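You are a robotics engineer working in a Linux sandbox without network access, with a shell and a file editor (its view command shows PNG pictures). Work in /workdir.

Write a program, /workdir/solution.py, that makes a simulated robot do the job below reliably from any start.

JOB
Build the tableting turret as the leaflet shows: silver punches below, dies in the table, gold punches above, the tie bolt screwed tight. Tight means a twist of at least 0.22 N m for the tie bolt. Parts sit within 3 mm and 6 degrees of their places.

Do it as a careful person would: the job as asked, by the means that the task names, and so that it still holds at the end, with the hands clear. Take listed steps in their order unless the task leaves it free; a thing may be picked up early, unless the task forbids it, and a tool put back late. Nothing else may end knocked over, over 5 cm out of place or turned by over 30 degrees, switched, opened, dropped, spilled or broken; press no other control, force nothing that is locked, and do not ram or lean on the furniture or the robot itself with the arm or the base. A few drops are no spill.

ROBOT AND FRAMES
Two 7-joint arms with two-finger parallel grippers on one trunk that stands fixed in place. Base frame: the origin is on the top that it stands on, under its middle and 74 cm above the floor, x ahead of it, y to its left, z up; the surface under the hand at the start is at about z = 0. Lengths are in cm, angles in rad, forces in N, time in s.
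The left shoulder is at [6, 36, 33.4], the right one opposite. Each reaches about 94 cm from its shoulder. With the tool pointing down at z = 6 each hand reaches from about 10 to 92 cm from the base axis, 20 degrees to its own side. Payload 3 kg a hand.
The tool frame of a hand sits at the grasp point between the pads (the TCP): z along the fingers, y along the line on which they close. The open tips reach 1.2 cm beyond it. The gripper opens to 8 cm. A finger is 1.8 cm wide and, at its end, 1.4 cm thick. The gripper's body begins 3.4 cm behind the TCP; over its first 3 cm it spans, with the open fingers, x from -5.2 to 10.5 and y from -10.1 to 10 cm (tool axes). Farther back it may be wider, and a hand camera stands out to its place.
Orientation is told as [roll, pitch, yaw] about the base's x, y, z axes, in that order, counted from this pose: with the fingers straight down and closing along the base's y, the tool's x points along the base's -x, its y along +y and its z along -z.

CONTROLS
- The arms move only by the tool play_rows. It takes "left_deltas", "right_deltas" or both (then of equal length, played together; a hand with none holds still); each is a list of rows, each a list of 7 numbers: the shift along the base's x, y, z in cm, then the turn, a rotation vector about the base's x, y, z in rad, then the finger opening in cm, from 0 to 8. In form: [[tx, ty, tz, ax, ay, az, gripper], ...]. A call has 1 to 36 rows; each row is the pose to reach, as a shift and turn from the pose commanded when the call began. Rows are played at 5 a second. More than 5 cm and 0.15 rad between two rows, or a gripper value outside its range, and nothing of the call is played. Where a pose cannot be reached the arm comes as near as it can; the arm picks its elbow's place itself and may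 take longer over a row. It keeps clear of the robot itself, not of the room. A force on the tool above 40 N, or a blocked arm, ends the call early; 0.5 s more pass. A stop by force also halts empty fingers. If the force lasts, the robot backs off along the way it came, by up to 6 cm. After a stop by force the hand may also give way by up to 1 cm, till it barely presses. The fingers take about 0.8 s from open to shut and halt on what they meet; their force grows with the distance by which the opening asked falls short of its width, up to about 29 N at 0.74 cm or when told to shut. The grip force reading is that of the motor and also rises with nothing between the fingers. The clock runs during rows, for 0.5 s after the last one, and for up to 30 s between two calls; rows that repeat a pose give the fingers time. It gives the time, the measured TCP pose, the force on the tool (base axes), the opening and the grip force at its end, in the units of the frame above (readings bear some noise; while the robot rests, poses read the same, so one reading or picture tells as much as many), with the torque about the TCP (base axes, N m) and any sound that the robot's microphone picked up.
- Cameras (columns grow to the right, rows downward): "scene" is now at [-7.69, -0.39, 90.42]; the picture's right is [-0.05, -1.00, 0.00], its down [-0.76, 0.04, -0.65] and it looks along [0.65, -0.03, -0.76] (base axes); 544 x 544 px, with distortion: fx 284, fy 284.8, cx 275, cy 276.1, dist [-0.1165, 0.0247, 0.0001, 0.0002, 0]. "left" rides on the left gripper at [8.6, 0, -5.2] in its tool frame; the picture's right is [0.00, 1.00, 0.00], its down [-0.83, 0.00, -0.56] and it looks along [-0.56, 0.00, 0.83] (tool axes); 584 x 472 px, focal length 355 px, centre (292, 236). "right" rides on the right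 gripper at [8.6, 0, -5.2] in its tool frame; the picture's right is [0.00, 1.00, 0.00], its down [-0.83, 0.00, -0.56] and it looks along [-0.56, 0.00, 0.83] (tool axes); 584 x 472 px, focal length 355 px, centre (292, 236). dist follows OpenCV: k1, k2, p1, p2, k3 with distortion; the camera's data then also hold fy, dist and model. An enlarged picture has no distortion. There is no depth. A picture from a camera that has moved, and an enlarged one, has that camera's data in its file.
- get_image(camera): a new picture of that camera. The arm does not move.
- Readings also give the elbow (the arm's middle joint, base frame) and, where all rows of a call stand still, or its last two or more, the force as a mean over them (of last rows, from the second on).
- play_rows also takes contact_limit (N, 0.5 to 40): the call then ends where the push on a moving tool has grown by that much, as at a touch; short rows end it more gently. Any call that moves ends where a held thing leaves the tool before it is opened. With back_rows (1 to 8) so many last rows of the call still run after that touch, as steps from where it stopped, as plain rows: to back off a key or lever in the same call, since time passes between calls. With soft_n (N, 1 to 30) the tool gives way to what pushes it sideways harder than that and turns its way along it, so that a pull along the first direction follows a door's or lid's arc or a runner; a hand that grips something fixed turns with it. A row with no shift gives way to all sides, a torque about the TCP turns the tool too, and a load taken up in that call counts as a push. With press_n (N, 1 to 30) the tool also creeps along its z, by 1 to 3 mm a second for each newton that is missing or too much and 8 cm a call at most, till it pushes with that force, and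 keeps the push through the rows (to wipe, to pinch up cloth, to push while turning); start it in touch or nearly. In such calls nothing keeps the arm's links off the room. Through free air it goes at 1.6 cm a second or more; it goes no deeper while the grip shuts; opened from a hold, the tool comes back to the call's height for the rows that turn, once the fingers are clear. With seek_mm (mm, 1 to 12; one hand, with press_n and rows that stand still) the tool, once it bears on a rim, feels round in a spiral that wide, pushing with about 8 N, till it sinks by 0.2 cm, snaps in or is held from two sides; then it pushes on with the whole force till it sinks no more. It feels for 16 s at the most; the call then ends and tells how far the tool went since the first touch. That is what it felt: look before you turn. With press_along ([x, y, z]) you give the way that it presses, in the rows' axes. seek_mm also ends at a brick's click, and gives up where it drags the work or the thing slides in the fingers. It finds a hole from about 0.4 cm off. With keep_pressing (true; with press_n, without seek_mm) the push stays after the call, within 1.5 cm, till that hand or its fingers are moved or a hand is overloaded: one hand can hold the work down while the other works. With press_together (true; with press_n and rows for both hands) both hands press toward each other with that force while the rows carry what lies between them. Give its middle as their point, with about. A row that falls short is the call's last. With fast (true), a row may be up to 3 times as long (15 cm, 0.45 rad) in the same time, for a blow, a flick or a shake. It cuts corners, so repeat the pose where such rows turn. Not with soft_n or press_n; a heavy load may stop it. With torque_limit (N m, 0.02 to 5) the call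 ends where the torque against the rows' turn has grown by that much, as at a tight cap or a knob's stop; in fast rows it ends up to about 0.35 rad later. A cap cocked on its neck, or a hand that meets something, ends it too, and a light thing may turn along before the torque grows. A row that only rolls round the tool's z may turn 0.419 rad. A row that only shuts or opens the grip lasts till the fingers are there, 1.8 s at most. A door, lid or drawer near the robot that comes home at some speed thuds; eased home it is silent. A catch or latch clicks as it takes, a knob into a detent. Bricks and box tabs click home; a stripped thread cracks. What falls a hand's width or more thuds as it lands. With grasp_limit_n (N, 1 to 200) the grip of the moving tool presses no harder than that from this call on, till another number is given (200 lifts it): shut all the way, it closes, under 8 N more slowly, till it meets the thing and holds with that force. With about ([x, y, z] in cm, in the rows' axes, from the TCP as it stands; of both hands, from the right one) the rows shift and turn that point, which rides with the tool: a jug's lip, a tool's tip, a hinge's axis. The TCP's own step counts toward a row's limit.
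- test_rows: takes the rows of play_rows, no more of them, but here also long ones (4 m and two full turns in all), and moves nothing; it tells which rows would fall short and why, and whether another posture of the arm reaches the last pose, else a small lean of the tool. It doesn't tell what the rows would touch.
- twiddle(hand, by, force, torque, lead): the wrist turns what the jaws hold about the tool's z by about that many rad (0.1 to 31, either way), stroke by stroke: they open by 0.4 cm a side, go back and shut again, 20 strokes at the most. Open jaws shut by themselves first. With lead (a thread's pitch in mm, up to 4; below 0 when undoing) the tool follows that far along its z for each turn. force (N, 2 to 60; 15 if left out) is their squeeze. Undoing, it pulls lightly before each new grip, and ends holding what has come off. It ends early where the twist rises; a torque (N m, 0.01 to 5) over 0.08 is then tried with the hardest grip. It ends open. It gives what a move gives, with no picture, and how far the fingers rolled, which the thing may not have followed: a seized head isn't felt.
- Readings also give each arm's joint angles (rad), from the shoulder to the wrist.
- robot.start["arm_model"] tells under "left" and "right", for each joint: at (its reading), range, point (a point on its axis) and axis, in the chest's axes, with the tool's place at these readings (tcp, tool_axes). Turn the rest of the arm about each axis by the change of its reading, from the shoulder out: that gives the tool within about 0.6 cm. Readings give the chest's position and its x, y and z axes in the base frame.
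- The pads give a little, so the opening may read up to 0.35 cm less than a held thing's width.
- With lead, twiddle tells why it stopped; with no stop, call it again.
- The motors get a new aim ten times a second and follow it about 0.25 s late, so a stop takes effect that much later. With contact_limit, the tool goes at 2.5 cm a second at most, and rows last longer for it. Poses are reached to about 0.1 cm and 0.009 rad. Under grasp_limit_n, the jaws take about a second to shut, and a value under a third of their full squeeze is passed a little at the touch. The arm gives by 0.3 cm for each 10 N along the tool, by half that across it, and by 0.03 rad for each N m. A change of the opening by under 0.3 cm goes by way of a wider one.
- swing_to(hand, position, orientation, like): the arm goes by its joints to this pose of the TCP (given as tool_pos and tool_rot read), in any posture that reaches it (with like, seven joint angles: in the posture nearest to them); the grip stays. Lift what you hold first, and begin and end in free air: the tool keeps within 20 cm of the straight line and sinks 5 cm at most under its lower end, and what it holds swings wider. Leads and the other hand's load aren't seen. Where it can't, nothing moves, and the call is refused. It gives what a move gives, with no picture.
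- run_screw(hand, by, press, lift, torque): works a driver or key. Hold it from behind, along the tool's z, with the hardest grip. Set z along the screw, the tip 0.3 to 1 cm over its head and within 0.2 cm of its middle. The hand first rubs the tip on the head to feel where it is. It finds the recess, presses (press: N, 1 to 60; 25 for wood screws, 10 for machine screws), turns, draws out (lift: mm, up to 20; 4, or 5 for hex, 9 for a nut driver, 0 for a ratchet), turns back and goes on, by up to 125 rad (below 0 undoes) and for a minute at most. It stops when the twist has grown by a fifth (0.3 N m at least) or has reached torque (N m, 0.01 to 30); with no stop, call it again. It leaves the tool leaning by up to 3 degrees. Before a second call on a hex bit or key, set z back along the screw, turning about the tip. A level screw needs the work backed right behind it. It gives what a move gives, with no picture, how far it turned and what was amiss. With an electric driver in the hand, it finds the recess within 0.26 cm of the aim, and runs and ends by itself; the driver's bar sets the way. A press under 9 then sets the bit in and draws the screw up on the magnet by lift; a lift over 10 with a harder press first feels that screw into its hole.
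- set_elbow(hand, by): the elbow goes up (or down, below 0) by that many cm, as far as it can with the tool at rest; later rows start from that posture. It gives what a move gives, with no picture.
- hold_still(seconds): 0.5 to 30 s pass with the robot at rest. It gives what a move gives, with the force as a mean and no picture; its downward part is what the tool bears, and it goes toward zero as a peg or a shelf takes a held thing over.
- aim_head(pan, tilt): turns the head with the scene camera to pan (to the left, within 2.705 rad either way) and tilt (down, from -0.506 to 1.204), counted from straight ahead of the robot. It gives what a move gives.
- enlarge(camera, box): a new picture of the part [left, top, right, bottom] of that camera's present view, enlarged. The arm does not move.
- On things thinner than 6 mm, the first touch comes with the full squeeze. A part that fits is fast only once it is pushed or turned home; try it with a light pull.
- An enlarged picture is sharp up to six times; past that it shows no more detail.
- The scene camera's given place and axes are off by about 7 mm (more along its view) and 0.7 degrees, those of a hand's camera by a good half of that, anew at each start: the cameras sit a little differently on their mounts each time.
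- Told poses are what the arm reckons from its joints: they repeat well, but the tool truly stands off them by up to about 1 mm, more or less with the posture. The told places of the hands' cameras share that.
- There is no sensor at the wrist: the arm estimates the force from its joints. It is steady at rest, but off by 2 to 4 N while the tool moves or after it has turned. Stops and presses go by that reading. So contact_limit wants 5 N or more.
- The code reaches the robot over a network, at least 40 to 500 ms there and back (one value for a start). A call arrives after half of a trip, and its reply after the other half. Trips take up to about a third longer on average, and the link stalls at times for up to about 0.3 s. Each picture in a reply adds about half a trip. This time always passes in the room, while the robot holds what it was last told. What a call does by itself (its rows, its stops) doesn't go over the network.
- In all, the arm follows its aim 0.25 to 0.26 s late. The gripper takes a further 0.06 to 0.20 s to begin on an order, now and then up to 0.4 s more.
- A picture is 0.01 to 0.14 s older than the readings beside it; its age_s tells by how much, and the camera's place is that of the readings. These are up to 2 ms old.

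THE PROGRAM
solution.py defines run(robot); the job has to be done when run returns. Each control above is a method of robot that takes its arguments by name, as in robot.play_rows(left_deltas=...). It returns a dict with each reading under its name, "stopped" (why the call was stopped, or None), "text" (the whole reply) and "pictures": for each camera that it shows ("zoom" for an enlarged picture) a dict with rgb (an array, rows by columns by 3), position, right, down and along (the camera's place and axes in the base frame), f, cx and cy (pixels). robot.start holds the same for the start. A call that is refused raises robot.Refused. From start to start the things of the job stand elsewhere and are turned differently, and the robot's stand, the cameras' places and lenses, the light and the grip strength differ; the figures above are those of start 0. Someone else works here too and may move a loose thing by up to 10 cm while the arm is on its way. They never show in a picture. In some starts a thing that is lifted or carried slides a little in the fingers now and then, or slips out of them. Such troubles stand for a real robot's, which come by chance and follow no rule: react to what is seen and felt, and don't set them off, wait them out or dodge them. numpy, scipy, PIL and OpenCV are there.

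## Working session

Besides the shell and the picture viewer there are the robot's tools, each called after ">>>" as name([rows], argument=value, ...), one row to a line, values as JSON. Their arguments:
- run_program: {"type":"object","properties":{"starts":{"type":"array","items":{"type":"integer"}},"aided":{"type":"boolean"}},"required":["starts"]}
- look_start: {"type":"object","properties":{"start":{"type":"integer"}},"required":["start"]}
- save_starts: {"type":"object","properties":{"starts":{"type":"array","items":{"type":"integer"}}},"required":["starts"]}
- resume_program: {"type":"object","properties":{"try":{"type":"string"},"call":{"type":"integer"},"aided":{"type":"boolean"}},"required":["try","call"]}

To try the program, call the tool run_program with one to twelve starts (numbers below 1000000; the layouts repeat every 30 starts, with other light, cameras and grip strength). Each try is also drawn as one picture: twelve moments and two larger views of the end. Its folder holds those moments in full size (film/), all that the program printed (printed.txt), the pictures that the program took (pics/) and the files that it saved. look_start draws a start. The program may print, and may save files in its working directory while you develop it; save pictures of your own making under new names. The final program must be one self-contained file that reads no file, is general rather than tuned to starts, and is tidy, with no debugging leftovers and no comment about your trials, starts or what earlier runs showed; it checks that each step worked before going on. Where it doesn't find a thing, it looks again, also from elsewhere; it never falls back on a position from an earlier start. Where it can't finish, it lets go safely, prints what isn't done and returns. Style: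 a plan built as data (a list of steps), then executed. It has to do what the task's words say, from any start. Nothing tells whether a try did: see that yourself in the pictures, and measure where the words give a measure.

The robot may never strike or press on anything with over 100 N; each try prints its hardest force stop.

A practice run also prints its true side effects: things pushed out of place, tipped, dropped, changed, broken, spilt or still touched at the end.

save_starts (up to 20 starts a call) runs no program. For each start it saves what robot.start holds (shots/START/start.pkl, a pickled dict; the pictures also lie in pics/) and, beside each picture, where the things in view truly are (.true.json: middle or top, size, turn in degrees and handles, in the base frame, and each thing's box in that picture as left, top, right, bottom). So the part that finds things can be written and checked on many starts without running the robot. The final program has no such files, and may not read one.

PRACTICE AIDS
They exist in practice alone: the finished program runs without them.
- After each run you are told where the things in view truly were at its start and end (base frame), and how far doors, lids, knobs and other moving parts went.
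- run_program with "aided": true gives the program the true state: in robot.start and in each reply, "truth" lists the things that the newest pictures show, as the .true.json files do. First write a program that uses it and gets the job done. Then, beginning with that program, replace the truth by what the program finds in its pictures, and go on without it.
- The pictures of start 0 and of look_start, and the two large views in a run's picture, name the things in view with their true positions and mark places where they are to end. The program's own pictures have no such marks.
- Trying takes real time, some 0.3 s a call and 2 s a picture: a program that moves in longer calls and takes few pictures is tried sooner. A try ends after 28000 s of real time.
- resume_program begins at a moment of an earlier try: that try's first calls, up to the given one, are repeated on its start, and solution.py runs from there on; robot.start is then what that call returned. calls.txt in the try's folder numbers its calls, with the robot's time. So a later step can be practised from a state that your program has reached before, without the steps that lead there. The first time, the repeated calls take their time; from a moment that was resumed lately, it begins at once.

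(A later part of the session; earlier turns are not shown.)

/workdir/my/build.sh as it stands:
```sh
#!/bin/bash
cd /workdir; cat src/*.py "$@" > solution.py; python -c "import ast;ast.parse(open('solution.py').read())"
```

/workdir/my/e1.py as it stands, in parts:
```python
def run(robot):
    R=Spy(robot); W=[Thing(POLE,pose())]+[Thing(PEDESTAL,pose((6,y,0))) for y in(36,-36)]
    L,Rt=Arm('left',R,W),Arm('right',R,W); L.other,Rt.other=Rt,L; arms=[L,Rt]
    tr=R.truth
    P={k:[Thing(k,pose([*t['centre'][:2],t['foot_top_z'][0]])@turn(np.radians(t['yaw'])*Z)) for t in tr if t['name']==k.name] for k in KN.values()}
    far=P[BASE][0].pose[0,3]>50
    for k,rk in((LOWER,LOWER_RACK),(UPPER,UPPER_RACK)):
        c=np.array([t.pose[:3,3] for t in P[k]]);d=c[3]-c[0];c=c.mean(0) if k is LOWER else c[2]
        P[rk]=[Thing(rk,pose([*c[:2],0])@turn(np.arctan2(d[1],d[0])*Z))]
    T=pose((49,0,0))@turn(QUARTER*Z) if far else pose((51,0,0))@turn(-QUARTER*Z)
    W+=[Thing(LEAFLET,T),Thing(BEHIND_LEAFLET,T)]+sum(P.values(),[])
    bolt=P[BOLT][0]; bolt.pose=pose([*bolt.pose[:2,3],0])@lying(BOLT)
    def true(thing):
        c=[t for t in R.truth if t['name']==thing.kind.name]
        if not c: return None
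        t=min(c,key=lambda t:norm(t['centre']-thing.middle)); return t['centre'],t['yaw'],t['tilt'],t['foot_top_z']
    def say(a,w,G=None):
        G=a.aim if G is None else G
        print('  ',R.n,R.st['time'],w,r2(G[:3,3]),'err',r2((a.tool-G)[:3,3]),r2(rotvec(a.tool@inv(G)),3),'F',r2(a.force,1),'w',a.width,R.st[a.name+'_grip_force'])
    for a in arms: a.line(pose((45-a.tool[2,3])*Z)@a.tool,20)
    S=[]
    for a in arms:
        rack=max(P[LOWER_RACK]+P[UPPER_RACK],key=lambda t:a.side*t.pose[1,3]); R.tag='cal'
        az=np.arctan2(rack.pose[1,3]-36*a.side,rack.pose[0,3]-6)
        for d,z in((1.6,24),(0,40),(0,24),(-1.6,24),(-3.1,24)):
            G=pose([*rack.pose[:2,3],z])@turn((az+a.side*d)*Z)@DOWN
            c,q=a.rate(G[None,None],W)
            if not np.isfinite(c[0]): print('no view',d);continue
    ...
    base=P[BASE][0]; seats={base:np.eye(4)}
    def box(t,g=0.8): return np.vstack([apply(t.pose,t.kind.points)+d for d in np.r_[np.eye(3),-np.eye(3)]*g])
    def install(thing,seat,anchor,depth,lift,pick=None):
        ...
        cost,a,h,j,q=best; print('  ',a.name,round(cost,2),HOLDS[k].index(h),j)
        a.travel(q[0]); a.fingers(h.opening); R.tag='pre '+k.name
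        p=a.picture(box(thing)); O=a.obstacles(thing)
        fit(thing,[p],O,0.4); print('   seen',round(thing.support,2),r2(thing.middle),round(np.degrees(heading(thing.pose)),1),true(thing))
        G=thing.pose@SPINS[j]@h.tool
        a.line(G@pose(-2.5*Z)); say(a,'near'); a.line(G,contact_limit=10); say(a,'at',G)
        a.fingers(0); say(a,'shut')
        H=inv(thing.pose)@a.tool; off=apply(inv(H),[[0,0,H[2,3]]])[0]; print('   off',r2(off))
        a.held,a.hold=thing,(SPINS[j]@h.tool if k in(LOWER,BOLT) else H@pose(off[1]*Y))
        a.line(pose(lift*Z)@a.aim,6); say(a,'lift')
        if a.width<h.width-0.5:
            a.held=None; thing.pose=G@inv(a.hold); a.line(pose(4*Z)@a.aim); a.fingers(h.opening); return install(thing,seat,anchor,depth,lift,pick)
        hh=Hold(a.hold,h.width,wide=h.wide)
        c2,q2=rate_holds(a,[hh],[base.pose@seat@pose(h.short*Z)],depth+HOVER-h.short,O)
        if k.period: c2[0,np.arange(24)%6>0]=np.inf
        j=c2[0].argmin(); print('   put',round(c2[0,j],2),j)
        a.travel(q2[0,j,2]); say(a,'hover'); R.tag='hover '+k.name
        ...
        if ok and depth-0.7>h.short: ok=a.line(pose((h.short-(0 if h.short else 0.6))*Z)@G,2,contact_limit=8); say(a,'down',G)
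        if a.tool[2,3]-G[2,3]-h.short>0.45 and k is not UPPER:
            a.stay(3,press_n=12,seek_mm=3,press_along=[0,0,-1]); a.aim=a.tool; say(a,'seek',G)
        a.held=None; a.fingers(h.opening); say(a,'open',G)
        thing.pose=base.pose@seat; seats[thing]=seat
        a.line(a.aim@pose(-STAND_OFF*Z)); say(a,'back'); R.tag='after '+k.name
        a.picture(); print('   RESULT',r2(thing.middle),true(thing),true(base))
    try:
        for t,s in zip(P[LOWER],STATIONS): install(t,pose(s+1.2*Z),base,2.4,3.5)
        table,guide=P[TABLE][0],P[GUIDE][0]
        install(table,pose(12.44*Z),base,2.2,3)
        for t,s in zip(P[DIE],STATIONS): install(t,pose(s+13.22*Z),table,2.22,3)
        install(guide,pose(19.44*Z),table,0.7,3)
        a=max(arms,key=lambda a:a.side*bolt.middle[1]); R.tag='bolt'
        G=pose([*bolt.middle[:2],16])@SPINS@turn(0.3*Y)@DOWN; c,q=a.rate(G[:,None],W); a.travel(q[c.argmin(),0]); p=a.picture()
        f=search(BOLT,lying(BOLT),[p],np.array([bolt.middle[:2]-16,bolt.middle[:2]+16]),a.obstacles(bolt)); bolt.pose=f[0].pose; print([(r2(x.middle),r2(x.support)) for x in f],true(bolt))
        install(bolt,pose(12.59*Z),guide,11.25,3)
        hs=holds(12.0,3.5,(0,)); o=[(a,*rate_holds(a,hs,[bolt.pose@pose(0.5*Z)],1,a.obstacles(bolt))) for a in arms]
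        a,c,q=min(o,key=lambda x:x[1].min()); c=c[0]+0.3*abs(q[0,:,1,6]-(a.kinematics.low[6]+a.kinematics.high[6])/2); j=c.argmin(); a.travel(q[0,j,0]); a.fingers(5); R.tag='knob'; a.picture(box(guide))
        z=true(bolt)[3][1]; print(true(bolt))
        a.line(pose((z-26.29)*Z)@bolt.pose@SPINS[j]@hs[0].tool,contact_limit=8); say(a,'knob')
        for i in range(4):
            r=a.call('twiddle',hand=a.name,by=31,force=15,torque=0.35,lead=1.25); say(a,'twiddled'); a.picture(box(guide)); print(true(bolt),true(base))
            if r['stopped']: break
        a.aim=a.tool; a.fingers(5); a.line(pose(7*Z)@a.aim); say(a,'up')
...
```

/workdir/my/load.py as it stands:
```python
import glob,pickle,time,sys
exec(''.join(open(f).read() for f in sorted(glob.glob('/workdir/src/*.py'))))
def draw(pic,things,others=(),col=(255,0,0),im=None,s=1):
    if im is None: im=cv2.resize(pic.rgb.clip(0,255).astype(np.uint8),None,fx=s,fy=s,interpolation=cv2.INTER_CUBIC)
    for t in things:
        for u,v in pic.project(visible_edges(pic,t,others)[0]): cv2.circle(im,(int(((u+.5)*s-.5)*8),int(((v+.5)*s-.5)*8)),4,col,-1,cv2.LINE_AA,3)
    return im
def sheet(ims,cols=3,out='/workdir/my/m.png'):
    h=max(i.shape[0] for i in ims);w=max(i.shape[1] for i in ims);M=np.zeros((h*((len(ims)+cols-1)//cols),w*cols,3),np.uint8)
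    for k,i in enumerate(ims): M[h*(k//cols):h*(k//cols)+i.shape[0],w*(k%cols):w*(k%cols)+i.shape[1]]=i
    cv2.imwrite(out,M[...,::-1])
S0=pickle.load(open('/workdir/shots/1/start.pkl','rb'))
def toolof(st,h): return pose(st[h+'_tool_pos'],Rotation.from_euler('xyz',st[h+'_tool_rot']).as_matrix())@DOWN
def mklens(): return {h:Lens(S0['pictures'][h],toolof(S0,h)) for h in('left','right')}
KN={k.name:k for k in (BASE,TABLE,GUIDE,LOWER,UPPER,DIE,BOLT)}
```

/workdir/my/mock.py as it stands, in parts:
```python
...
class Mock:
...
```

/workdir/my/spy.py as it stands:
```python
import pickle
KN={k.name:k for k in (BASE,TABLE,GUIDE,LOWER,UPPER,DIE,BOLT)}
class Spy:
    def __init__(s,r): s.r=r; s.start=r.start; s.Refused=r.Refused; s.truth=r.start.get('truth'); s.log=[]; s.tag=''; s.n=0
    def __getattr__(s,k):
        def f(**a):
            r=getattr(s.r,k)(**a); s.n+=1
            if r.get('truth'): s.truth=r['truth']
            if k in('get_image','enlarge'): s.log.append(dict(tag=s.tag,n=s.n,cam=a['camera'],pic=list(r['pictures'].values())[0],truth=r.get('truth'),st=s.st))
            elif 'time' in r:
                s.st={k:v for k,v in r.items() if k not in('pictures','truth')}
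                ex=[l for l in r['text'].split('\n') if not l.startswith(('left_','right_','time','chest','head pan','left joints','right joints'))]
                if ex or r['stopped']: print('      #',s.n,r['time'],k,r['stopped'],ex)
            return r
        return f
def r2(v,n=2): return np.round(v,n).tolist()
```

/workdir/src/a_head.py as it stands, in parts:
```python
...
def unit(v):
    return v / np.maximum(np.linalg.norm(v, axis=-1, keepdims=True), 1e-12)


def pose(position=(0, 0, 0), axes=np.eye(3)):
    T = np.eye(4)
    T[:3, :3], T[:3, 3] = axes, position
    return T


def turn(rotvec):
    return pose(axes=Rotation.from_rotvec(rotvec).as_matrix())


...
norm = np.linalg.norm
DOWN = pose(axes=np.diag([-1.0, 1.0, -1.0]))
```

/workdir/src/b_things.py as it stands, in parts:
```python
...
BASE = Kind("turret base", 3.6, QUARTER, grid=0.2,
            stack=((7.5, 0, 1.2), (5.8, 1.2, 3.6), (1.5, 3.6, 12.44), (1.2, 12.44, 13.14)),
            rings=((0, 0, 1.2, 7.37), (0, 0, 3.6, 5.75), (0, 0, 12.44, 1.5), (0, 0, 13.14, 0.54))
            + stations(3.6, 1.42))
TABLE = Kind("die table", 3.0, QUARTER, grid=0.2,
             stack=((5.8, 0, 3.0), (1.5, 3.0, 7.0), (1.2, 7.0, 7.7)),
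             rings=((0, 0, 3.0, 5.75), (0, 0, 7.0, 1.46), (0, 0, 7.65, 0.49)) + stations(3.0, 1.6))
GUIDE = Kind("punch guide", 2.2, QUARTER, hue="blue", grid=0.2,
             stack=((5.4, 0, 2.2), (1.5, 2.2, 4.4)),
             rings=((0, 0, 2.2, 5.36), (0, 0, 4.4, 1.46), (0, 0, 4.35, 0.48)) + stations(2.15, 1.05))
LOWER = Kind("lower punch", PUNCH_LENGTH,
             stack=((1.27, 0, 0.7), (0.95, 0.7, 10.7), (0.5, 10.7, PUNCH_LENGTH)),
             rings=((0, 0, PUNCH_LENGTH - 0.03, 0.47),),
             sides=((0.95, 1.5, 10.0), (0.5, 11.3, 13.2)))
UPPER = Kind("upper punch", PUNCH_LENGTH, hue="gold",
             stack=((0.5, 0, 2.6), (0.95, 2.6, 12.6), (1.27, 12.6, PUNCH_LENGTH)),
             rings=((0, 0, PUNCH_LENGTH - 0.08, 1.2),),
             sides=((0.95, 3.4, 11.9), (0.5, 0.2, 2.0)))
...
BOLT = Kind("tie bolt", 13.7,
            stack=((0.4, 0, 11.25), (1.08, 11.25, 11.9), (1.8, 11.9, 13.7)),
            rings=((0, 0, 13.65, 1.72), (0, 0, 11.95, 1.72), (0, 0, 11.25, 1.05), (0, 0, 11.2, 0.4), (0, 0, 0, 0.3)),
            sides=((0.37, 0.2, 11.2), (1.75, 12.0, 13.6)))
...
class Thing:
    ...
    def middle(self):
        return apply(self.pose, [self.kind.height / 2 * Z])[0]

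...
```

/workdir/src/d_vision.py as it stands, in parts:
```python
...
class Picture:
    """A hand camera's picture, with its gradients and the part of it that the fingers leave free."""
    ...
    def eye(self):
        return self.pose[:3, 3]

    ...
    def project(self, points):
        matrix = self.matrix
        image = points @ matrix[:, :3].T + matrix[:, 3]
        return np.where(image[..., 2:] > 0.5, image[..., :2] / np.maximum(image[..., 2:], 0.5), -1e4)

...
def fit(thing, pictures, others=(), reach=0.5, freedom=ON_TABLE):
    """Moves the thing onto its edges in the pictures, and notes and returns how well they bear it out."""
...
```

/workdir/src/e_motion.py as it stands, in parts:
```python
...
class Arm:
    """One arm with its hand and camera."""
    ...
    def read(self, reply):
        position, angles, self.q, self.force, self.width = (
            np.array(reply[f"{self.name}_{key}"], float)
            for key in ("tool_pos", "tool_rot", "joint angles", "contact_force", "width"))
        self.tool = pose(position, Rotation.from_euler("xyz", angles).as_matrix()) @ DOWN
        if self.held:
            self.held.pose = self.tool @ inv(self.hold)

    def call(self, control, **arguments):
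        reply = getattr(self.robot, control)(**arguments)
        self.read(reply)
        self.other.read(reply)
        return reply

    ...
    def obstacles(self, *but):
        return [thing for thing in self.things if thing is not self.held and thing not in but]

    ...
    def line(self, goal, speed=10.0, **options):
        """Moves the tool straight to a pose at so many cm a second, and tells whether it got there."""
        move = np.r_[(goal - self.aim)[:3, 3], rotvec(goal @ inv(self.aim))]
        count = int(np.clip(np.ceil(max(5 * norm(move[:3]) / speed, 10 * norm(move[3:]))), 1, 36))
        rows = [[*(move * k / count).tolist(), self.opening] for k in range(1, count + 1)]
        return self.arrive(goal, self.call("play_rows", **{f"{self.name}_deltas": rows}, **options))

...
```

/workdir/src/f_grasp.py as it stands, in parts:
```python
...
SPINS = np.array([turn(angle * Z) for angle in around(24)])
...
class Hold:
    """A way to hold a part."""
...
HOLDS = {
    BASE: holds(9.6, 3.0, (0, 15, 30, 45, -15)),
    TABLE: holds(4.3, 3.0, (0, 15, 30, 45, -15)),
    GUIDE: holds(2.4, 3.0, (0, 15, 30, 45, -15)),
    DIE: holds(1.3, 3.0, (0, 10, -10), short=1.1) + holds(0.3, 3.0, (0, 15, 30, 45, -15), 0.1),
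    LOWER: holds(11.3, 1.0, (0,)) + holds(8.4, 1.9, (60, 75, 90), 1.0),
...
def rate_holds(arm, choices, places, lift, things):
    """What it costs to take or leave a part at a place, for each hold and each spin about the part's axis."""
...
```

View /workdir/my/m.png

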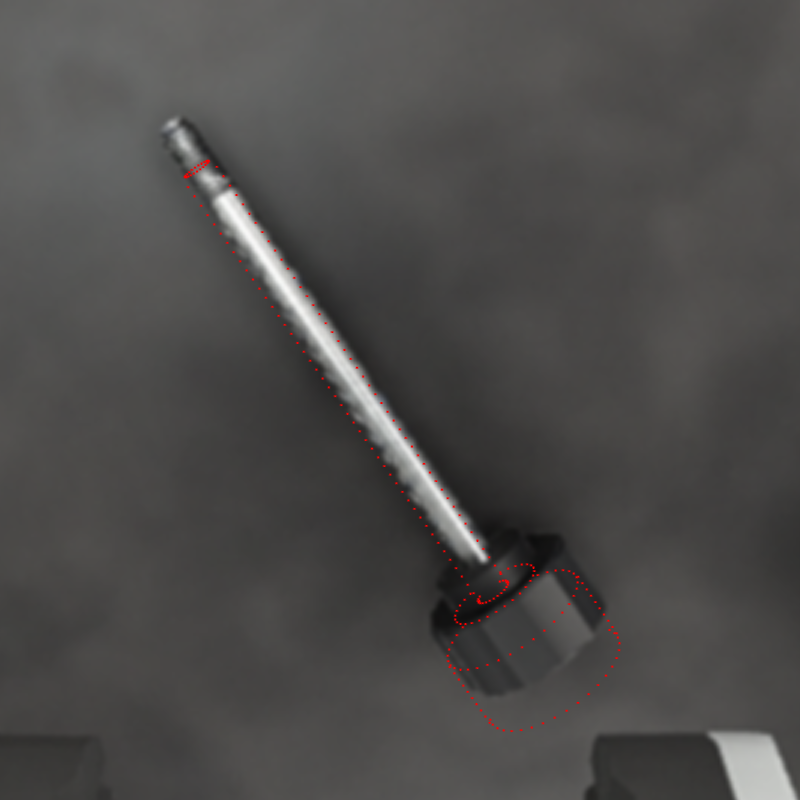

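```bash
cd /workdir && cat > my/mkres.py <<'EOF'
import pickle,sys,base64,numpy as np
run=sys.argv[1]; n=int(run.split('start')[1])%30
S=pickle.load(open(f'shots/{n}/start.pkl','rb')); D=pickle.load(open(f'runs/{run}/log.pkl','rb'))
pics={h:{k:(np.asarray(v).tolist() if k!='rgb' else None) for k,v in S['pictures'][h].items()} for h in('left','right')}
st={k:v for k,v in S.items() if k!='pictures'}
print('RES=',repr(dict(start=st,pics=pics,lens={k:v.tolist() for k,v in D['lens'].items()},W=[(n,T.tolist()) for n,T in D['W']])))
EOF
python my/mkres.py 014_start1 > my/res.py
python - <<'EOF'
s=open('/workdir/my/e1.py').read()
a=s.index("    def true(thing)"); b=s.index("    for a in arms: a.line(pose((45"); c=s.index("    def box(t"); d=s.index("    try:\n        for t,s in zip(P[LOWER]")
head='''def run(robot):
    R=Spy(robot); now=robot.start; print(list(now))
    R.start=dict(RES['start'],pictures={h:dict(p,rgb=np.zeros((472,584,3))) for h,p in RES['pics'].items()})
    KA={k.name:k for k in globals().values() if isinstance(k,Kind)}
    W=[Thing(KA[n],np.array(T)) for n,T in RES['W']]
    L,Rt=Arm('left',R,W),Arm('right',R,W); L.other,Rt.other=Rt,L; arms=[L,Rt]
    L.call('hold_still',seconds=0.5)
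    for a in arms: a.aim=a.tool; a.opening=float(a.width); a.lens.error=np.array(RES['lens'][a.name])
    P={k:[t for t in W if t.kind is k] for k in KA.values()}
    base,table,guide,bolt=(P[k][0] for k in(BASE,TABLE,GUIDE,BOLT))
    seats={base:np.eye(4),table:pose(12.44*Z),guide:pose(19.44*Z)}
    bolt.pose=pose([31.5,-40.9,bolt.middle[2]]-bolt.middle)@bolt.pose
    HOLDS[BOLT]=[Hold(pose(12.8*Z)@turn(np.radians(t)*Y)@DOWN,3.5,0,short=1.2) for t in(45,60)]
'''
tail=s[s.index("        install(bolt,pose"):]
body=s[c:d].replace("(SPINS[j]@h.tool if k in(LOWER,BOLT)","(SPINS[j]@h.tool if k in(LOWER,BOLT,UPPER)")
open('/workdir/my/e4.py','w').write(head+s[a:b]+body+"    try:\n"+tail)
EOF
my/build.sh my/spy.py my/res.py my/e4.py
```

```text
(no output)
```

>>> resume_program(try="014_start1", call=66, aided=true)

```text
start 1: the program crashed; ended at 119 s after 1 calls; force stops 0; side effects: none; picture: runs/015_start1/film.png
truly, at the start (base frame, cm): turret base middle [25.5, 3.0, 6.6], turned -90.0 degrees; die table middle [16.1, 18.7, 3.9], turned -91.0 degrees; punch guide middle [24.9, -18.3, 2.2], turned -100.0 degrees; lower punch middle [41.5, 34.3, 7.5], turned -87.0 degrees; ring die middle [40.2, 2.8, 1.1], turned 176.0 degrees; upper punch middle [45.9, -5.3, 7.5], turned -102.0 degrees; lower punch middle [41.8, 28.8, 7.5], turned -87.0 degrees; ring die middle [25.1, 34.6, 1.5], turned 137.0 degrees; upper punch middle [44.7, -10.7, 7.5], turned -102.0 degrees; lower punch middle [42.1, 23.3, 7.5], turned -87.0 degrees; ring die middle [28.4, 14.2, 1.1], turned 115.0 degrees; upper punch middle [43.5, -16.1, 7.5], turned -102.0 degrees; lower punch middle [42.5, 17.9, 7.5], turned -87.0 degrees; ring die middle [35.8, 42.3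, 1.1], turned 82.0 degrees; upper punch middle [42.3, -21.4, 7.5], turned -102.0 degrees; tie bolt middle [31.5, -40.8, 1.2], turned 117.0 degrees
truly, at the end (base frame, cm): turret base middle [25.5, 3.0, 6.6], turned -90.0 degrees; die table middle [25.5, 3.0, 16.3], turned -1.0 degrees; punch guide middle [25.4, 3.0, 21.6], turned -90.0 degrees; lower punch middle [41.5, 34.3, 7.5], turned -87.0 degrees; upper punch middle [45.9, -5.3, 7.5], turned -102.0 degrees; lower punch middle [41.8, 28.8, 7.5], turned -87.0 degrees; ring die middle [25.1, 34.6, 1.5], turned 137.0 degrees; upper punch middle [44.7, -10.7, 7.5], turned -102.0 degrees; lower punch middle [42.1, 23.3, 7.5], turned -87.0 degrees; ring die middle [28.4, 14.2, 1.1], turned 115.0 degrees; upper punch middle [43.5, -16.1, 7.5], turned -102.0 degrees; lower punch middle [42.5, 17.9, 7.5], turned -87.0 degrees; ring die middle [35.8, 42.3, 1.1], turned 82.0 degrees; upper punch middle [42.3, -21.4, 7.5], turned -102.0 degrees; tie bolt middle [31.5, -40.8, 1.2], turned 117.0 degrees; grey punch block middle [43.5, -16.1, 2.7], turned -102.0 degrees
['stopped', 'text', 'time', 'left_tool_pos', 'left_tool_rot', 'left_contact_force', 'left_moment', 'left_width', 'left_grip_force', 'left_joint angles', 'left_elbow', 'right_tool_pos', 'right_tool_rot', 'right_contact_force', 'right_moment', 'right_width', 'right_grip_force', 'right_joint angles', 'right_elbow', 'chest position', 'chest axes', 'head pan, tilt', 'truth', 'pictures', 'arm_model']
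tie bolt
Traceback (most recent call last):
  File "solution.py", line 940, in run
    install(bolt,pose(12.59*Z),guide,11.25,3)
    ~~~~~~~^^^^^^^^^^^^^^^^^^^^^^^^^^^^^^^^^^
  File "solution.py", line 906, in install
    cost,a,h,j,q=best; print('  ',a.name,round(cost,2),HOLDS[k].index(h),j)
    ^^^^^^^^^^^^
ValueError: not enough values to unpack (expected 5, got 1)
```

```bash
cd /workdir && cat > my/t7.py <<'EOF'
exec(open('/workdir/my/load.py').read())
exec(open('/workdir/my/mock.py').read())
np.set_printoptions(linewidth=200,suppress=True)
D=pickle.load(open('runs/014_start1/log.pkl','rb'))
KA={k.name:k for k in globals().values() if isinstance(k,Kind)}
W=[Thing(KA[n],T) for n,T in D['W']]
R=Mock(1);L,Rt=Arm('left',R,W),Arm('right',R,W); L.other,Rt.other=Rt,L
bolt=[t for t in W if t.kind is BOLT][0];base=[t for t in W if t.kind is BASE][0]
bolt.pose=pose([31.5,-40.9,bolt.middle[2]]-bolt.middle)@bolt.pose
for a in(L,Rt):
  for t in (45,60,75,90,105,120,135,-60,-75,-90,-105,-120):
    hs=[Hold(pose(12.8*Z)@turn(np.radians(t)*Y)@DOWN,3.5,0,short=1.2)];O=a.obstacles(bolt)
    c=rate_holds(a,hs,[bolt.pose],3,O)[0][0];d=rate_holds(a,hs,[base.pose@pose(13.8*Z)],12,O)[0][0]
    print(a.name,t,{int(i):round(float(c[i]),1) for i in np.flatnonzero(c<9)},d.min().round(1))
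EOF
python my/t7.py
```

```text
left 45 {} 0.0
left 60 {} 0.0
left 75 {} 0.1
left 90 {} 0.5
left 105 {} inf
left 120 {} inf
left 135 {} inf
left -60 {} 0.1
left -75 {} 0.2
left -90 {} inf
left -105 {} inf
left -120 {} inf
right 45 {} 0.0
right 60 {} 0.0
right 75 {12: 1.2} 0.1
right 90 {12: 1.7} 0.5
right 105 {12: 1.2} inf
right 120 {12: 2.2} inf
right 135 {} inf
right -60 {} 0.1
right -75 {0: 1.0} 0.2
right -90 {0: 1.6} inf
right -105 {0: 1.2} inf
right -120 {} inf
```

```bash
cd /workdir && sed -i 's/for t in(45,60)\]/for t in(75,)]/' my/e4.py && my/build.sh my/spy.py my/res.py my/e4.py
```

```text
(no output)
```

>>> resume_program(try="014_start1", call=66, aided=true)

```text
start 1: the program ran to its end; ended at 406 s after 102 calls; force stops 0; side effects: none; picture: runs/016_start1/film.png
truly, at the start (base frame, cm): turret base middle [25.5, 3.0, 6.6], turned -90.0 degrees; die table middle [16.1, 18.7, 3.9], turned -91.0 degrees; punch guide middle [24.9, -18.3, 2.2], turned -100.0 degrees; lower punch middle [41.5, 34.3, 7.5], turned -87.0 degrees; ring die middle [40.2, 2.8, 1.1], turned 176.0 degrees; upper punch middle [45.9, -5.3, 7.5], turned -102.0 degrees; lower punch middle [41.8, 28.8, 7.5], turned -87.0 degrees; ring die middle [25.1, 34.6, 1.5], turned 137.0 degrees; upper punch middle [44.7, -10.7, 7.5], turned -102.0 degrees; lower punch middle [42.1, 23.3, 7.5], turned -87.0 degrees; ring die middle [28.4, 14.2, 1.1], turned 115.0 degrees; upper punch middle [43.5, -16.1, 7.5], turned -102.0 degrees; lower punch middle [42.5, 17.9, 7.5], turned -87.0 degrees; ring die middle [35.8, 42.3, 1.1], turned 82.0 degrees; upper punch middle [42.3, -21.4, 7.5], turned -102.0 degrees; tie bolt middle [31.5, -40.8, 1.2], turned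 117.0 degrees
truly, at the end (base frame, cm): turret base middle [25.5, 3.0, 6.6], turned -90.0 degrees; die table middle [25.5, 3.0, 16.3], turned -1.0 degrees; punch guide middle [25.5, 3.0, 21.6], turned -91.0 degrees; lower punch middle [41.5, 34.3, 7.5], turned -87.0 degrees; upper punch middle [25.4, -0.8, 18.3], turned -121.0 degrees; lower punch middle [41.8, 28.8, 7.5], turned -87.0 degrees; ring die middle [25.1, 34.6, 1.5], turned 137.0 degrees; upper punch middle [29.3, 2.9, 18.3], turned -35.0 degrees; lower punch middle [42.1, 23.3, 7.5], turned -87.0 degrees; ring die middle [28.4, 14.2, 1.1], turned 115.0 degrees; upper punch middle [25.5, 6.8, 18.3], turned -49.0 degrees; lower punch middle [42.5, 17.9, 7.5], turned -87.0 degrees; ring die middle [35.8, 42.3, 1.1], turned 82.0 degrees; upper punch middle [21.7, 3.0, 18.3], turned -31.0 degrees; tie bolt middle [25.5, 3.0, 19.3], turned -59.0 degrees
 -91.0, 0, [19.4, 23.8])
   held 0.51 [0.42, -0.0, 0.24] [-0.0, -0.008, 0.0] [25.49, 6.71, 32.31] -60.6 ([25.4, 6.9, 32.3], -48.0, 1, [25.6, 39.0])
   78 362.2 entry [25.46, 6.71, 35.43] err [0.0, -0.04, -0.01] [0.001, 0.003, 0.001] F [1.4, -0.3, -4.9] w 2.48 26.2
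   79 364.4 in [25.46, 6.71, 27.83] err [0.02, -0.0, 6.42] [0.001, 0.003, 0.001] F [0.1, 0.3, -1.9] w 2.48 25.9
   80 368.8 down [25.46, 6.71, 27.83] err [0.04, -0.02, -0.67] [0.001, 0.003, 0.001] F [0.1, -0.1, -2.2] w 2.48 26.2
   81 370.2 open [25.46, 6.71, 27.83] err [0.04, -0.02, -0.66] [0.001, 0.003, 0.001] F [-0.5, -0.5, 0.0] w 4.0 0.1
   82 371.7 back [24.65, 10.12, 33.29] err [-0.07, 0.0, -0.01] [0.001, 0.005, -0.0] F [-0.9, -1.4, 0.8] w 4.0 0.0
   RESULT [25.46, 6.71, 21.21] ([25.5, 6.8, 18.3], -49.0, 1, [11.6, 25.0]) ([25.5, 3.0, 6.6], -90.0, 0, [0.0, 13.1])
upper punch
   right 0.45 0 14
   seen 0.89 [42.22, -21.46, 7.47] -91.6 ([42.3, -21.4, 7.5], -102.0, 0, [0.8, 14.1])
   88 379.2 near [42.22, -21.46, 14.6] err [-0.01, 0.01, 0.01] [0.004, -0.0, 0.0] F [0.5, -2.5, 1.2] w 4.0 0.0
   89 381.0 at [42.22, -21.46, 12.1] err [0.0, 0.01, 0.02] [0.004, -0.0, 0.0] F [0.0, 1.1, -0.6] w 4.0 0.2
   90 382.5 shut [42.22, -21.46, 12.1] err [-0.01, 0.01, 0.03] [0.004, -0.0, 0.001] F [-0.1, 1.7, -0.4] w 1.89 25.7
   off [0.01, -0.0, -0.0]
   91 384.5 lift [42.22, -21.46, 18.1] err [-0.02, -0.03, 0.05] [0.004, -0.0, 0.001] F [-0.2, 2.3, -3.3] w 1.89 26.7
   put 0.14 4
   93 387.9 hover [21.55, 3.02, 36.94] err [0.03, 0.04, 0.01] [-0.0, -0.002, 0.001] F [-1.2, -0.7, -3.3] w 1.85 26.2
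   anchor 0.66 [-0.01, -0.02, -0.04] [25.33, 2.9, 21.6] -91.5 ([25.5, 3.0, 21.6], -91.0, 0, [19.4, 23.8])
   held 0.32 [-0.02, 0.03, -0.0] [0.009, -0.002, 0.0] [21.59, 3.06, 32.32] -31.6 ([21.6, 3.1, 32.3], -39.0, 0, [25.6, 38.9])
   95 389.9 entry [21.54, 2.99, 33.44] err [0.03, 0.02, 0.04] [-0.0, -0.002, -0.001] F [-0.6, 1.5, -1.4] w 1.85 25.8
   96 392.0 in [21.54, 2.99, 25.84] err [0.02, 0.05, 6.35] [-0.002, -0.002, -0.001] F [2.0, 1.6, -3.5] w 1.85 25.8
   97 396.4 down [21.54, 2.99, 25.84] err [0.01, 0.04, -0.58] [-0.002, -0.002, -0.001] F [-1.2, -2.5, -2.4] w 1.85 26.2
   98 398.0 open [21.54, 2.99, 25.84] err [0.01, 0.04, -0.58] [-0.002, -0.002, -0.001] F [0.0, -2.2, -0.4] w 3.96 0.1
   99 399.5 back [21.54, 2.99, 32.24] err [-0.03, -0.0, 0.07] [-0.0, -0.002, -0.001] F [-2.2, -2.9, -1.5] w 3.96 0.0
   RESULT [21.54, 2.99, 21.21] ([21.7, 3.0, 18.3], -31.0, 0, [11.6, 24.9]) ([25.5, 3.0, 6.6], -90.0, 0, [0.0, 13.1])
```

```bash
cd /workdir && cut -c1-330 runs/016_start1/printed.txt
```

```text
['stopped', 'text', 'time', 'left_tool_pos', 'left_tool_rot', 'left_contact_force', 'left_moment', 'left_width', 'left_grip_force', 'left_joint angles', 'left_elbow', 'right_tool_pos', 'right_tool_rot', 'right_contact_force', 'right_moment', 'right_width', 'right_grip_force', 'right_joint angles', 'right_elbow', 'chest position'
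tie bolt
   right 1.26 0 12
   seen 0.94 [31.48, -40.95, 1.2] 20.4 ([31.5, -40.8, 1.2], 117.0, 83, [-2.2, 4.5])
   10 136.2 near [37.36, -38.77, 4.37] err [0.0, 0.02, -0.04] [0.001, -0.004, -0.0] F [0.9, -1.6, 1.2] w 4.88 0.0
   11 138.0 at [37.02, -38.89, 1.89] err [0.03, 0.0, 0.02] [-0.001, -0.004, -0.0] F [0.4, 2.1, -0.5] w 4.88 0.0
   12 139.9 shut [37.02, -38.89, 1.89] err [0.02, 0.0, 0.03] [-0.001, -0.004, -0.0] F [1.0, 2.5, -0.5] w 3.51 25.7
   off [0.01, -0.0, 0.02]
   13 141.2 lift [37.02, -38.89, 4.89] err [-0.03, 0.02, 0.02] [-0.001, -0.004, -0.0] F [1.1, 1.9, -4.8] w 3.51 25.9
   put 0.1 19
   18 152.0 hover [25.51, 2.91, 40.64] err [0.02, 0.0, -0.04] [0.001, -0.004, 0.001] F [-2.7, 6.9, -3.7] w 3.51 25.9
   anchor 0.0 [0.0, 0.0, 0.0] [25.51, 2.91, 21.64] -90.7 ([25.4, 3.0, 21.6], -90.0, 0, [19.4, 23.8])
   held 0.82 [0.16, 0.02, 0.02] [-0.001, -0.004, -0.0] [25.55, 2.92, 34.65] -165.6 ([25.6, 2.9, 34.7], -32.0, 0, [27.8, 41.6])
   20 154.0 entry [25.51, 2.91, 37.14] err [0.01, -0.01, -0.01] [0.002, -0.004, -0.0] F [-1.8, 4.2, -1.4] w 3.51 25.8
   21 155.9 in [25.51, 2.91, 25.39] err [-0.02, 0.02, 10.57] [0.004, -0.003, 0.002] F [-1.9, 1.1, 0.3] w 3.51 25.9
   22 161.5 down [25.51, 2.91, 25.39] err [-0.02, 0.03, 1.19] [0.002, -0.004, 0.002] F [0.6, 1.1, -0.9] w 3.51 25.6
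   23 162.8 open [25.51, 2.91, 25.39] err [-0.02, 0.03, 1.19] [0.002, -0.004, 0.002] F [0.4, 0.6, -0.5] w 4.92 0.1
   24 164.4 back [32.06, 4.58, 28.4] err [-0.03, -0.03, -0.03] [0.002, -0.005, 0.003] F [-0.5, 0.1, 0.2] w 4.92 0.1
   RESULT [25.51, 2.91, 19.44] ([25.5, 3.0, 19.9], -32.0, 0, [13.0, 26.7]) ([25.5, 3.0, 6.6], -90.0, 0, [0.0, 13.1])
([25.5, 3.0, 19.9], -32.0, 0, [13.0, 26.7])
   29 172.7 knob [25.51, 2.91, 26.2] err [-0.01, 0.02, -0.01] [-0.004, 0.004, -0.0] F [-3.0, 0.1, 2.1] w 4.92 0.0
      # 30 240.5 twiddle None ['fingers rolled: 18.85', 'strokes: 7']
   30 240.5 twiddled [25.51, 2.91, 26.2] err [-0.03, 0.04, -0.53] [0.013, -0.008, 3.128] F [-5.8, 5.1, -2.4] w 5.48 0.2
([25.5, 3.0, 19.5], -32.0, 0, [12.6, 26.3]) ([25.5, 3.0, 6.6], -90.0, 0, [0.0, 13.1])
      # 32 290.2 twiddle the twist at the wrist rose to the torque asked for ['fingers rolled: 7.243', 'strokes: 5', 'stopped: the twist at the wrist rose to the torque asked for']
   32 290.2 twiddled [25.51, 2.91, 26.2] err [-0.01, 0.11, -0.64] [0.001, 0.002, -1.066] F [-4.4, 2.4, 0.4] w 5.51 0.0
([25.5, 3.0, 19.3], -59.0, 0, [12.5, 26.2]) ([25.5, 3.0, 6.6], -90.0, 0, [0.0, 13.1])
   35 293.5 up [25.5, 3.02, 32.56] err [-0.02, -0.04, 0.0] [0.0, -0.0, -0.0] F [-5.7, 3.5, -1.5] w 5.0 0.1
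upper punch
   right 0.2 0 15
   seen 0.91 [45.77, -5.34, 7.47] -117.6 ([45.9, -5.3, 7.5], -102.0, 0, [0.8, 14.1])
   39 299.7 near [45.77, -5.34, 14.6] err [-0.05, -0.04, -0.01] [0.003, -0.001, 0.001] F [-2.0, 1.0, 1.2] w 3.89 0.0
   40 301.4 at [45.77, -5.34, 12.1] err [0.01, -0.01, -0.01] [0.002, 0.001, 0.001] F [-0.7, 0.5, 0.4] w 3.89 0.0
   41 303.0 shut [45.77, -5.34, 12.1] err [0.01, -0.01, 0.01] [0.002, 0.001, 0.001] F [-0.5, 0.9, 1.1] w 1.85 26.2
   off [-0.02, 0.01, 0.0]
   42 304.7 lift [45.77, -5.34, 18.1] err [-0.06, -0.06, -0.03] [0.002, 0.001, 0.001] F [-1.1, -0.5, -4.7] w 1.85 25.5
   put 0.16 21
   44 307.9 hover [25.46, -0.89, 36.94] err [0.04, -0.01, 0.01] [0.0, 0.0, 0.0] F [-0.7, -0.7, -4.5] w 1.85 26.0
   anchor 0.99 [-0.16, 0.02, -0.05] [25.35, 2.93, 21.59] -89.3 ([25.5, 3.0, 21.6], -91.0, 0, [19.4, 23.8])
   held 0.71 [0.26, 0.02, -0.0] [-0.006, -0.001, -0.0] [25.5, -0.9, 32.32] -135.7 ([25.5, -0.9, 32.3], -121.0, 0, [25.6, 39.0])
   46 309.9 entry [25.4, -0.87, 33.44] err [0.02, -0.01, -0.05] [0.0, 0.0, -0.0] F [-0.1, 0.4, -4.9] w 1.85 25.9
   47 312.0 in [25.4, -0.87, 25.84] err [0.04, -0.03, 6.38] [-0.0, 0.002, 0.004] F [-0.1, -0.7, -1.5] w 1.85 26.0
   48 316.4 down [25.4, -0.87, 25.84] err [0.0, 0.01, -0.62] [-0.0, 0.002, 0.004] F [-1.1, 3.1, -1.6] w 1.85 25.9
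   49 317.8 open [25.4, -0.87, 25.84] err [0.0, 0.01, -0.6] [-0.0, 0.002, 0.004] F [-2.1, 1.8, 0.8] w 3.96 0.1
   50 319.3 back [25.4, -0.87, 32.24] err [-0.05, -0.02, -0.03] [0.0, 0.0, 0.004] F [-1.4, 0.8, -1.1] w 3.96 0.1
   RESULT [25.4, -0.87, 21.21] ([25.4, -0.8, 18.3], -121.0, 0, [11.6, 24.9]) ([25.5, 3.0, 6.6], -90.0, 0, [0.0, 13.1])
upper punch
   right 0.64 1 15
   seen 0.94 [44.56, -10.71, 7.47] -116.6 ([44.7, -10.7, 7.5], -102.0, 0, [0.8, 14.1])
   56 326.1 near [44.56, -10.71, 16.3] err [0.02, 0.0, 0.03] [0.001, 0.003, -0.004] F [1.3, 1.1, 0.1] w 3.96 0.1
   57 327.8 at [44.56, -10.71, 13.8] err [0.03, -0.01, 0.01] [0.001, 0.003, -0.004] F [-1.8, -1.2, 0.6] w 3.96 0.1
   58 329.2 shut [44.56, -10.71, 13.8] err [0.02, -0.01, 0.01] [0.001, 0.003, -0.004] F [-2.3, -1.0, 0.7] w 2.48 25.8
   off [-0.02, 0.02, 0.0]
   59 331.0 lift [44.56, -10.71, 19.8] err [-0.05, -0.01, 0.05] [0.001, 0.003, -0.004] F [-1.7, -3.5, -5.8] w 2.48 25.9
   put 0.06 3
   60 333.1 hover [29.15, 2.98, 38.64] err [-0.08, 0.04, 0.03] [-0.002, -0.0, 0.001] F [-2.3, -1.3, -5.3] w 2.48 26.2
   anchor 0.98 [0.09, -0.02, 0.03] [25.44, 2.91, 21.67] -90.5 ([25.5, 3.0, 21.6], -91.0, 0, [19.4, 23.8])
   held 0.81 [0.24, -0.05, -0.0] [0.007, -0.007, -0.0] [29.07, 3.01, 32.34] -44.2 ([29.1, 3.1, 32.3], -32.0, 1, [25.6, 39.0])
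   62 335.1 entry [29.24, 2.88, 35.14] err [-0.04, 0.06, -0.0] [-0.002, 0.002, 0.003] F [-0.7, -1.1, -3.3] w 2.48 25.9
   63 337.3 in [29.24, 2.88, 27.54] err [-0.03, -0.04, 6.37] [-0.002, 0.002, 0.003] F [1.1, 1.4, -2.8] w 2.48 25.8
   64 341.6 down [29.24, 2.88, 27.54] err [0.0, 0.04, -0.6] [-0.002, 0.002, 0.003] F [-2.4, -1.2, -0.5] w 2.48 26.2
   65 343.1 open [29.24, 2.88, 27.54] err [0.0, 0.03, -0.61] [-0.002, 0.002, 0.003] F [-2.7, -1.2, 1.2] w 3.96 0.0
   66 344.7 back [29.24, 2.88, 33.94] err [-0.03, -0.02, -0.01] [-0.002, 0.0, 0.003] F [-2.2, -2.5, -1.0] w 3.96 0.0
   RESULT [29.24, 2.88, 21.21] ([29.3, 2.9, 18.3], -35.0, 0, [11.6, 24.9]) ([25.5, 3.0, 6.6], -90.0, 0, [0.0, 13.1])
upper punch
   right 1.92 3 11
   seen 0.95 [43.42, -16.07, 7.47] -115.2 ([43.5, -16.1, 7.5], -102.0, 0, [0.8, 14.1])
   71 351.9 near [44.23, -15.12, 16.25] err [-0.05, -0.05, 0.02] [-0.001, -0.002, 0.001] F [-3.8, 0.7, 1.9] w 3.96 0.0
   72 353.7 at [43.42, -16.07, 14.09] err [-0.02, -0.07, -0.06] [-0.001, -0.002, 0.001] F [0.5, 0.6, -2.3] w 3.96 0.1
   73 355.2 shut [43.42, -16.07, 14.09] err [-0.01, -0.05, -0.05] [-0.001, -0.002, 0.001] F [0.0, 0.4, -2.5] w 2.48 26.0
   off [-0.04, 0.02, -0.02]
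   74 357.0 lift [43.42, -16.07, 20.09] err [-0.02, -0.04, 0.02] [-0.001, -0.002, 0.002] F [-0.8, 0.0, -4.4] w 2.48 25.6
   put 0.08 2
   76 360.2 hover [25.47, 6.71, 38.93] err [0.05, -0.02, 0.0] [0.003, 0.004, -0.002] F [1.8, -1.2, -3.6] w 2.48 26.2
   anchor 0.95 [-0.09, 0.0, -0.03] [25.35, 2.92, 21.61] -91.6 ([25.5, 3.0, 21.6], -91.0, 0, [19.4, 23.8])
   held 0.51 [0.42, -0.0, 0.24] [-0.0, -0.008, 0.0] [25.49, 6.71, 32.31] -60.6 ([25.4, 6.9, 32.3], -48.0, 1, [25.6, 39.0])
   78 362.2 entry [25.46, 6.71, 35.43] err [0.0, -0.04, -0.01] [0.001, 0.003, 0.001] F [1.4, -0.3, -4.9] w 2.48 26.2
   79 364.4 in [25.46, 6.71, 27.83] err [0.02, -0.0, 6.42] [0.001, 0.003, 0.001] F [0.1, 0.3, -1.9] w 2.48 25.9
   80 368.8 down [25.46, 6.71, 27.83] err [0.04, -0.02, -0.67] [0.001, 0.003, 0.001] F [0.1, -0.1, -2.2] w 2.48 26.2
   81 370.2 open [25.46, 6.71, 27.83] err [0.04, -0.02, -0.66] [0.001, 0.003, 0.001] F [-0.5, -0.5, 0.0] w 4.0 0.1
   82 371.7 back [24.65, 10.12, 33.29] err [-0.07, 0.0, -0.01] [0.001, 0.005, -0.0] F [-0.9, -1.4, 0.8] w 4.0 0.0
   RESULT [25.46, 6.71, 21.21] ([25.5, 6.8, 18.3], -49.0, 1, [11.6, 25.0]) ([25.5, 3.0, 6.6], -90.0, 0, [0.0, 13.1])
upper punch
   right 0.45 0 14
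   seen 0.89 [42.22, -21.46, 7.47] -91.6 ([42.3, -21.4, 7.5], -102.0, 0, [0.8, 14.1])
   88 379.2 near [42.22, -21.46, 14.6] err [-0.01, 0.01, 0.01] [0.004, -0.0, 0.0] F [0.5, -2.5, 1.2] w 4.0 0.0
   89 381.0 at [42.22, -21.46, 12.1] err [0.0, 0.01, 0.02] [0.004, -0.0, 0.0] F [0.0, 1.1, -0.6] w 4.0 0.2
   90 382.5 shut [42.22, -21.46, 12.1] err [-0.01, 0.01, 0.03] [0.004, -0.0, 0.001] F [-0.1, 1.7, -0.4] w 1.89 25.7
   off [0.01, -0.0, -0.0]
   91 384.5 lift [42.22, -21.46, 18.1] err [-0.02, -0.03, 0.05] [0.004, -0.0, 0.001] F [-0.2, 2.3, -3.3] w 1.89 26.7
   put 0.14 4
   93 387.9 hover [21.55, 3.02, 36.94] err [0.03, 0.04, 0.01] [-0.0, -0.002, 0.001] F [-1.2, -0.7, -3.3] w 1.85 26.2
   anchor 0.66 [-0.01, -0.02, -0.04] [25.33, 2.9, 21.6] -91.5 ([25.5, 3.0, 21.6], -91.0, 0, [19.4, 23.8])
   held 0.32 [-0.02, 0.03, -0.0] [0.009, -0.002, 0.0] [21.59, 3.06, 32.32] -31.6 ([21.6, 3.1, 32.3], -39.0, 0, [25.6, 38.9])
   95 389.9 entry [21.54, 2.99, 33.44] err [0.03, 0.02, 0.04] [-0.0, -0.002, -0.001] F [-0.6, 1.5, -1.4] w 1.85 25.8
   96 392.0 in [21.54, 2.99, 25.84] err [0.02, 0.05, 6.35] [-0.002, -0.002, -0.001] F [2.0, 1.6, -3.5] w 1.85 25.8
   97 396.4 down [21.54, 2.99, 25.84] err [0.01, 0.04, -0.58] [-0.002, -0.002, -0.001] F [-1.2, -2.5, -2.4] w 1.85 26.2
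   98 398.0 open [21.54, 2.99, 25.84] err [0.01, 0.04, -0.58] [-0.002, -0.002, -0.001] F [0.0, -2.2, -0.4] w 3.96 0.1
   99 399.5 back [21.54, 2.99, 32.24] err [-0.03, -0.0, 0.07] [-0.0, -0.002, -0.001] F [-2.2, -2.9, -1.5] w 3.96 0.0
   RESULT [21.54, 2.99, 21.21] ([21.7, 3.0, 18.3], -31.0, 0, [11.6, 24.9]) ([25.5, 3.0, 6.6], -90.0, 0, [0.0, 13.1])
```

```bash
cd /workdir; ls -l --time-style=full-iso runs/013_start31/calls.txt runs/013_start61/calls.txt runs/008_*/calls.txt | cut -c30-; for d in runs/008_* runs/013_*; do ls -l --time-style=full-iso $d/pics/*.png | sed -n '1p;$p' | cut -c40-; done; cat > my/t8.py <<'EOF'
exec(open('/workdir/my/load.py').read())
ims=[]
for run,tags in(('016_start1',('pre upper punch','hover upper punch')),('013_start31',('pre lower punch','hover lower punch','after lower punch'))):
    D=pickle.load(open(f'runs/{run}/log.pkl','rb'));ln=mklens()
    for h in ln: ln[h].error=D['lens'][h]
    for tag in tags:
        e=[e for e in D['log'] if e['tag']==tag][2];p=Picture(e['pic'],ln[e['cam']],e['st'][e['cam']+'_width']);k=KN[tag.split(' ',1)[1]]
        c=min([t['centre'] for t in e['truth'] if t['name']==k.name],key=lambda c:norm(np.array(c[:2])-(toolof(e['st'],e['cam'])@[0,0,0 if 'hover' in tag else 7,1])[:2]))
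        t=Thing(k,pose(c-6.67*Z));print(tag,fit(t,[p],[],0.3));im=draw(p,[t])
        for z in np.arange(0,13.4,.5):
            s=unit(np.cross(t.middle-p.eye,Z));u,v=p.project(t.pose[:3,3]+z*Z+s*1.0);cv2.circle(im,(int(u),int(v)),1,(0,255,0),-1)
            if z%2==0: cv2.putText(im,str(int(z)),(int(u)+8,int(v)+3),0,.4,(0,255,0))
        ims.append(im)
sheet(ims,3)
EOF
python my/t8.py
```

```text
 1970-01-01 00:00:00.000000000 +0000 runs/008_start11/calls.txt
 1970-01-01 00:00:00.000000000 +0000 runs/008_start19/calls.txt
 1970-01-01 00:00:00.000000000 +0000 runs/008_start24/calls.txt
 1970-01-01 00:00:00.000000000 +0000 runs/008_start3/calls.txt
 1970-01-01 00:00:00.000000000 +0000 runs/008_start4/calls.txt
 1970-01-01 00:00:00.000000000 +0000 runs/008_start9/calls.txt
 1970-01-01 00:00:00.000000000 +0000 runs/013_start31/calls.txt
 1970-01-01 00:00:00.000000000 +0000 runs/013_start61/calls.txt
-01 00:00:00.000000000 +0000 runs/008_start11/pics/000_left.png
-01 00:00:00.000000000 +0000 runs/008_start11/pics/033_right.png
-01 00:00:00.000000000 +0000 runs/008_start19/pics/000_left.png
-01 00:00:00.000000000 +0000 runs/008_start19/pics/043_right.png
-01 00:00:00.000000000 +0000 runs/008_start24/pics/000_left.png
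-01 00:00:00.000000000 +0000 runs/008_start24/pics/043_right.png
-01 00:00:00.000000000 +0000 runs/008_start3/pics/000_left.png
-01 00:00:00.000000000 +0000 runs/008_start3/pics/033_right.png
-01 00:00:00.000000000 +0000 runs/008_start4/pics/000_left.png
-01 00:00:00.000000000 +0000 runs/008_start4/pics/033_right.png
-01 00:00:00.000000000 +0000 runs/008_start9/pics/000_left.png
-01 00:00:00.000000000 +0000 runs/008_start9/pics/033_right.png
-01 00:00:00.000000000 +0000 runs/013_start31/pics/000_left.png
-01 00:00:00.000000000 +0000 runs/013_start31/pics/088_zoom.png
-01 00:00:00.000000000 +0000 runs/013_start61/pics/000_left.png
-01 00:00:00.000000000 +0000 runs/013_start61/pics/195_right.png
pre upper punch 0.9601652959241476
hover upper punch 0.5007767262562985
pre lower punch 0.8548557258081088Traceback (most recent call last):
  File "/workdir/my/t8.py", line 7, in <module>
    e=[e for e in D['log'] if e['tag']==tag][2];p=Picture(e['pic'],ln[e['cam']],e['st'][e['cam']+'_width']);k=KN[tag.split(' ',1)[1]]
      ~~~~~~~~~~~~~~~~~~~~~~~~~~~~~~~~~~~~~~^^^
IndexError: list index out of range
```

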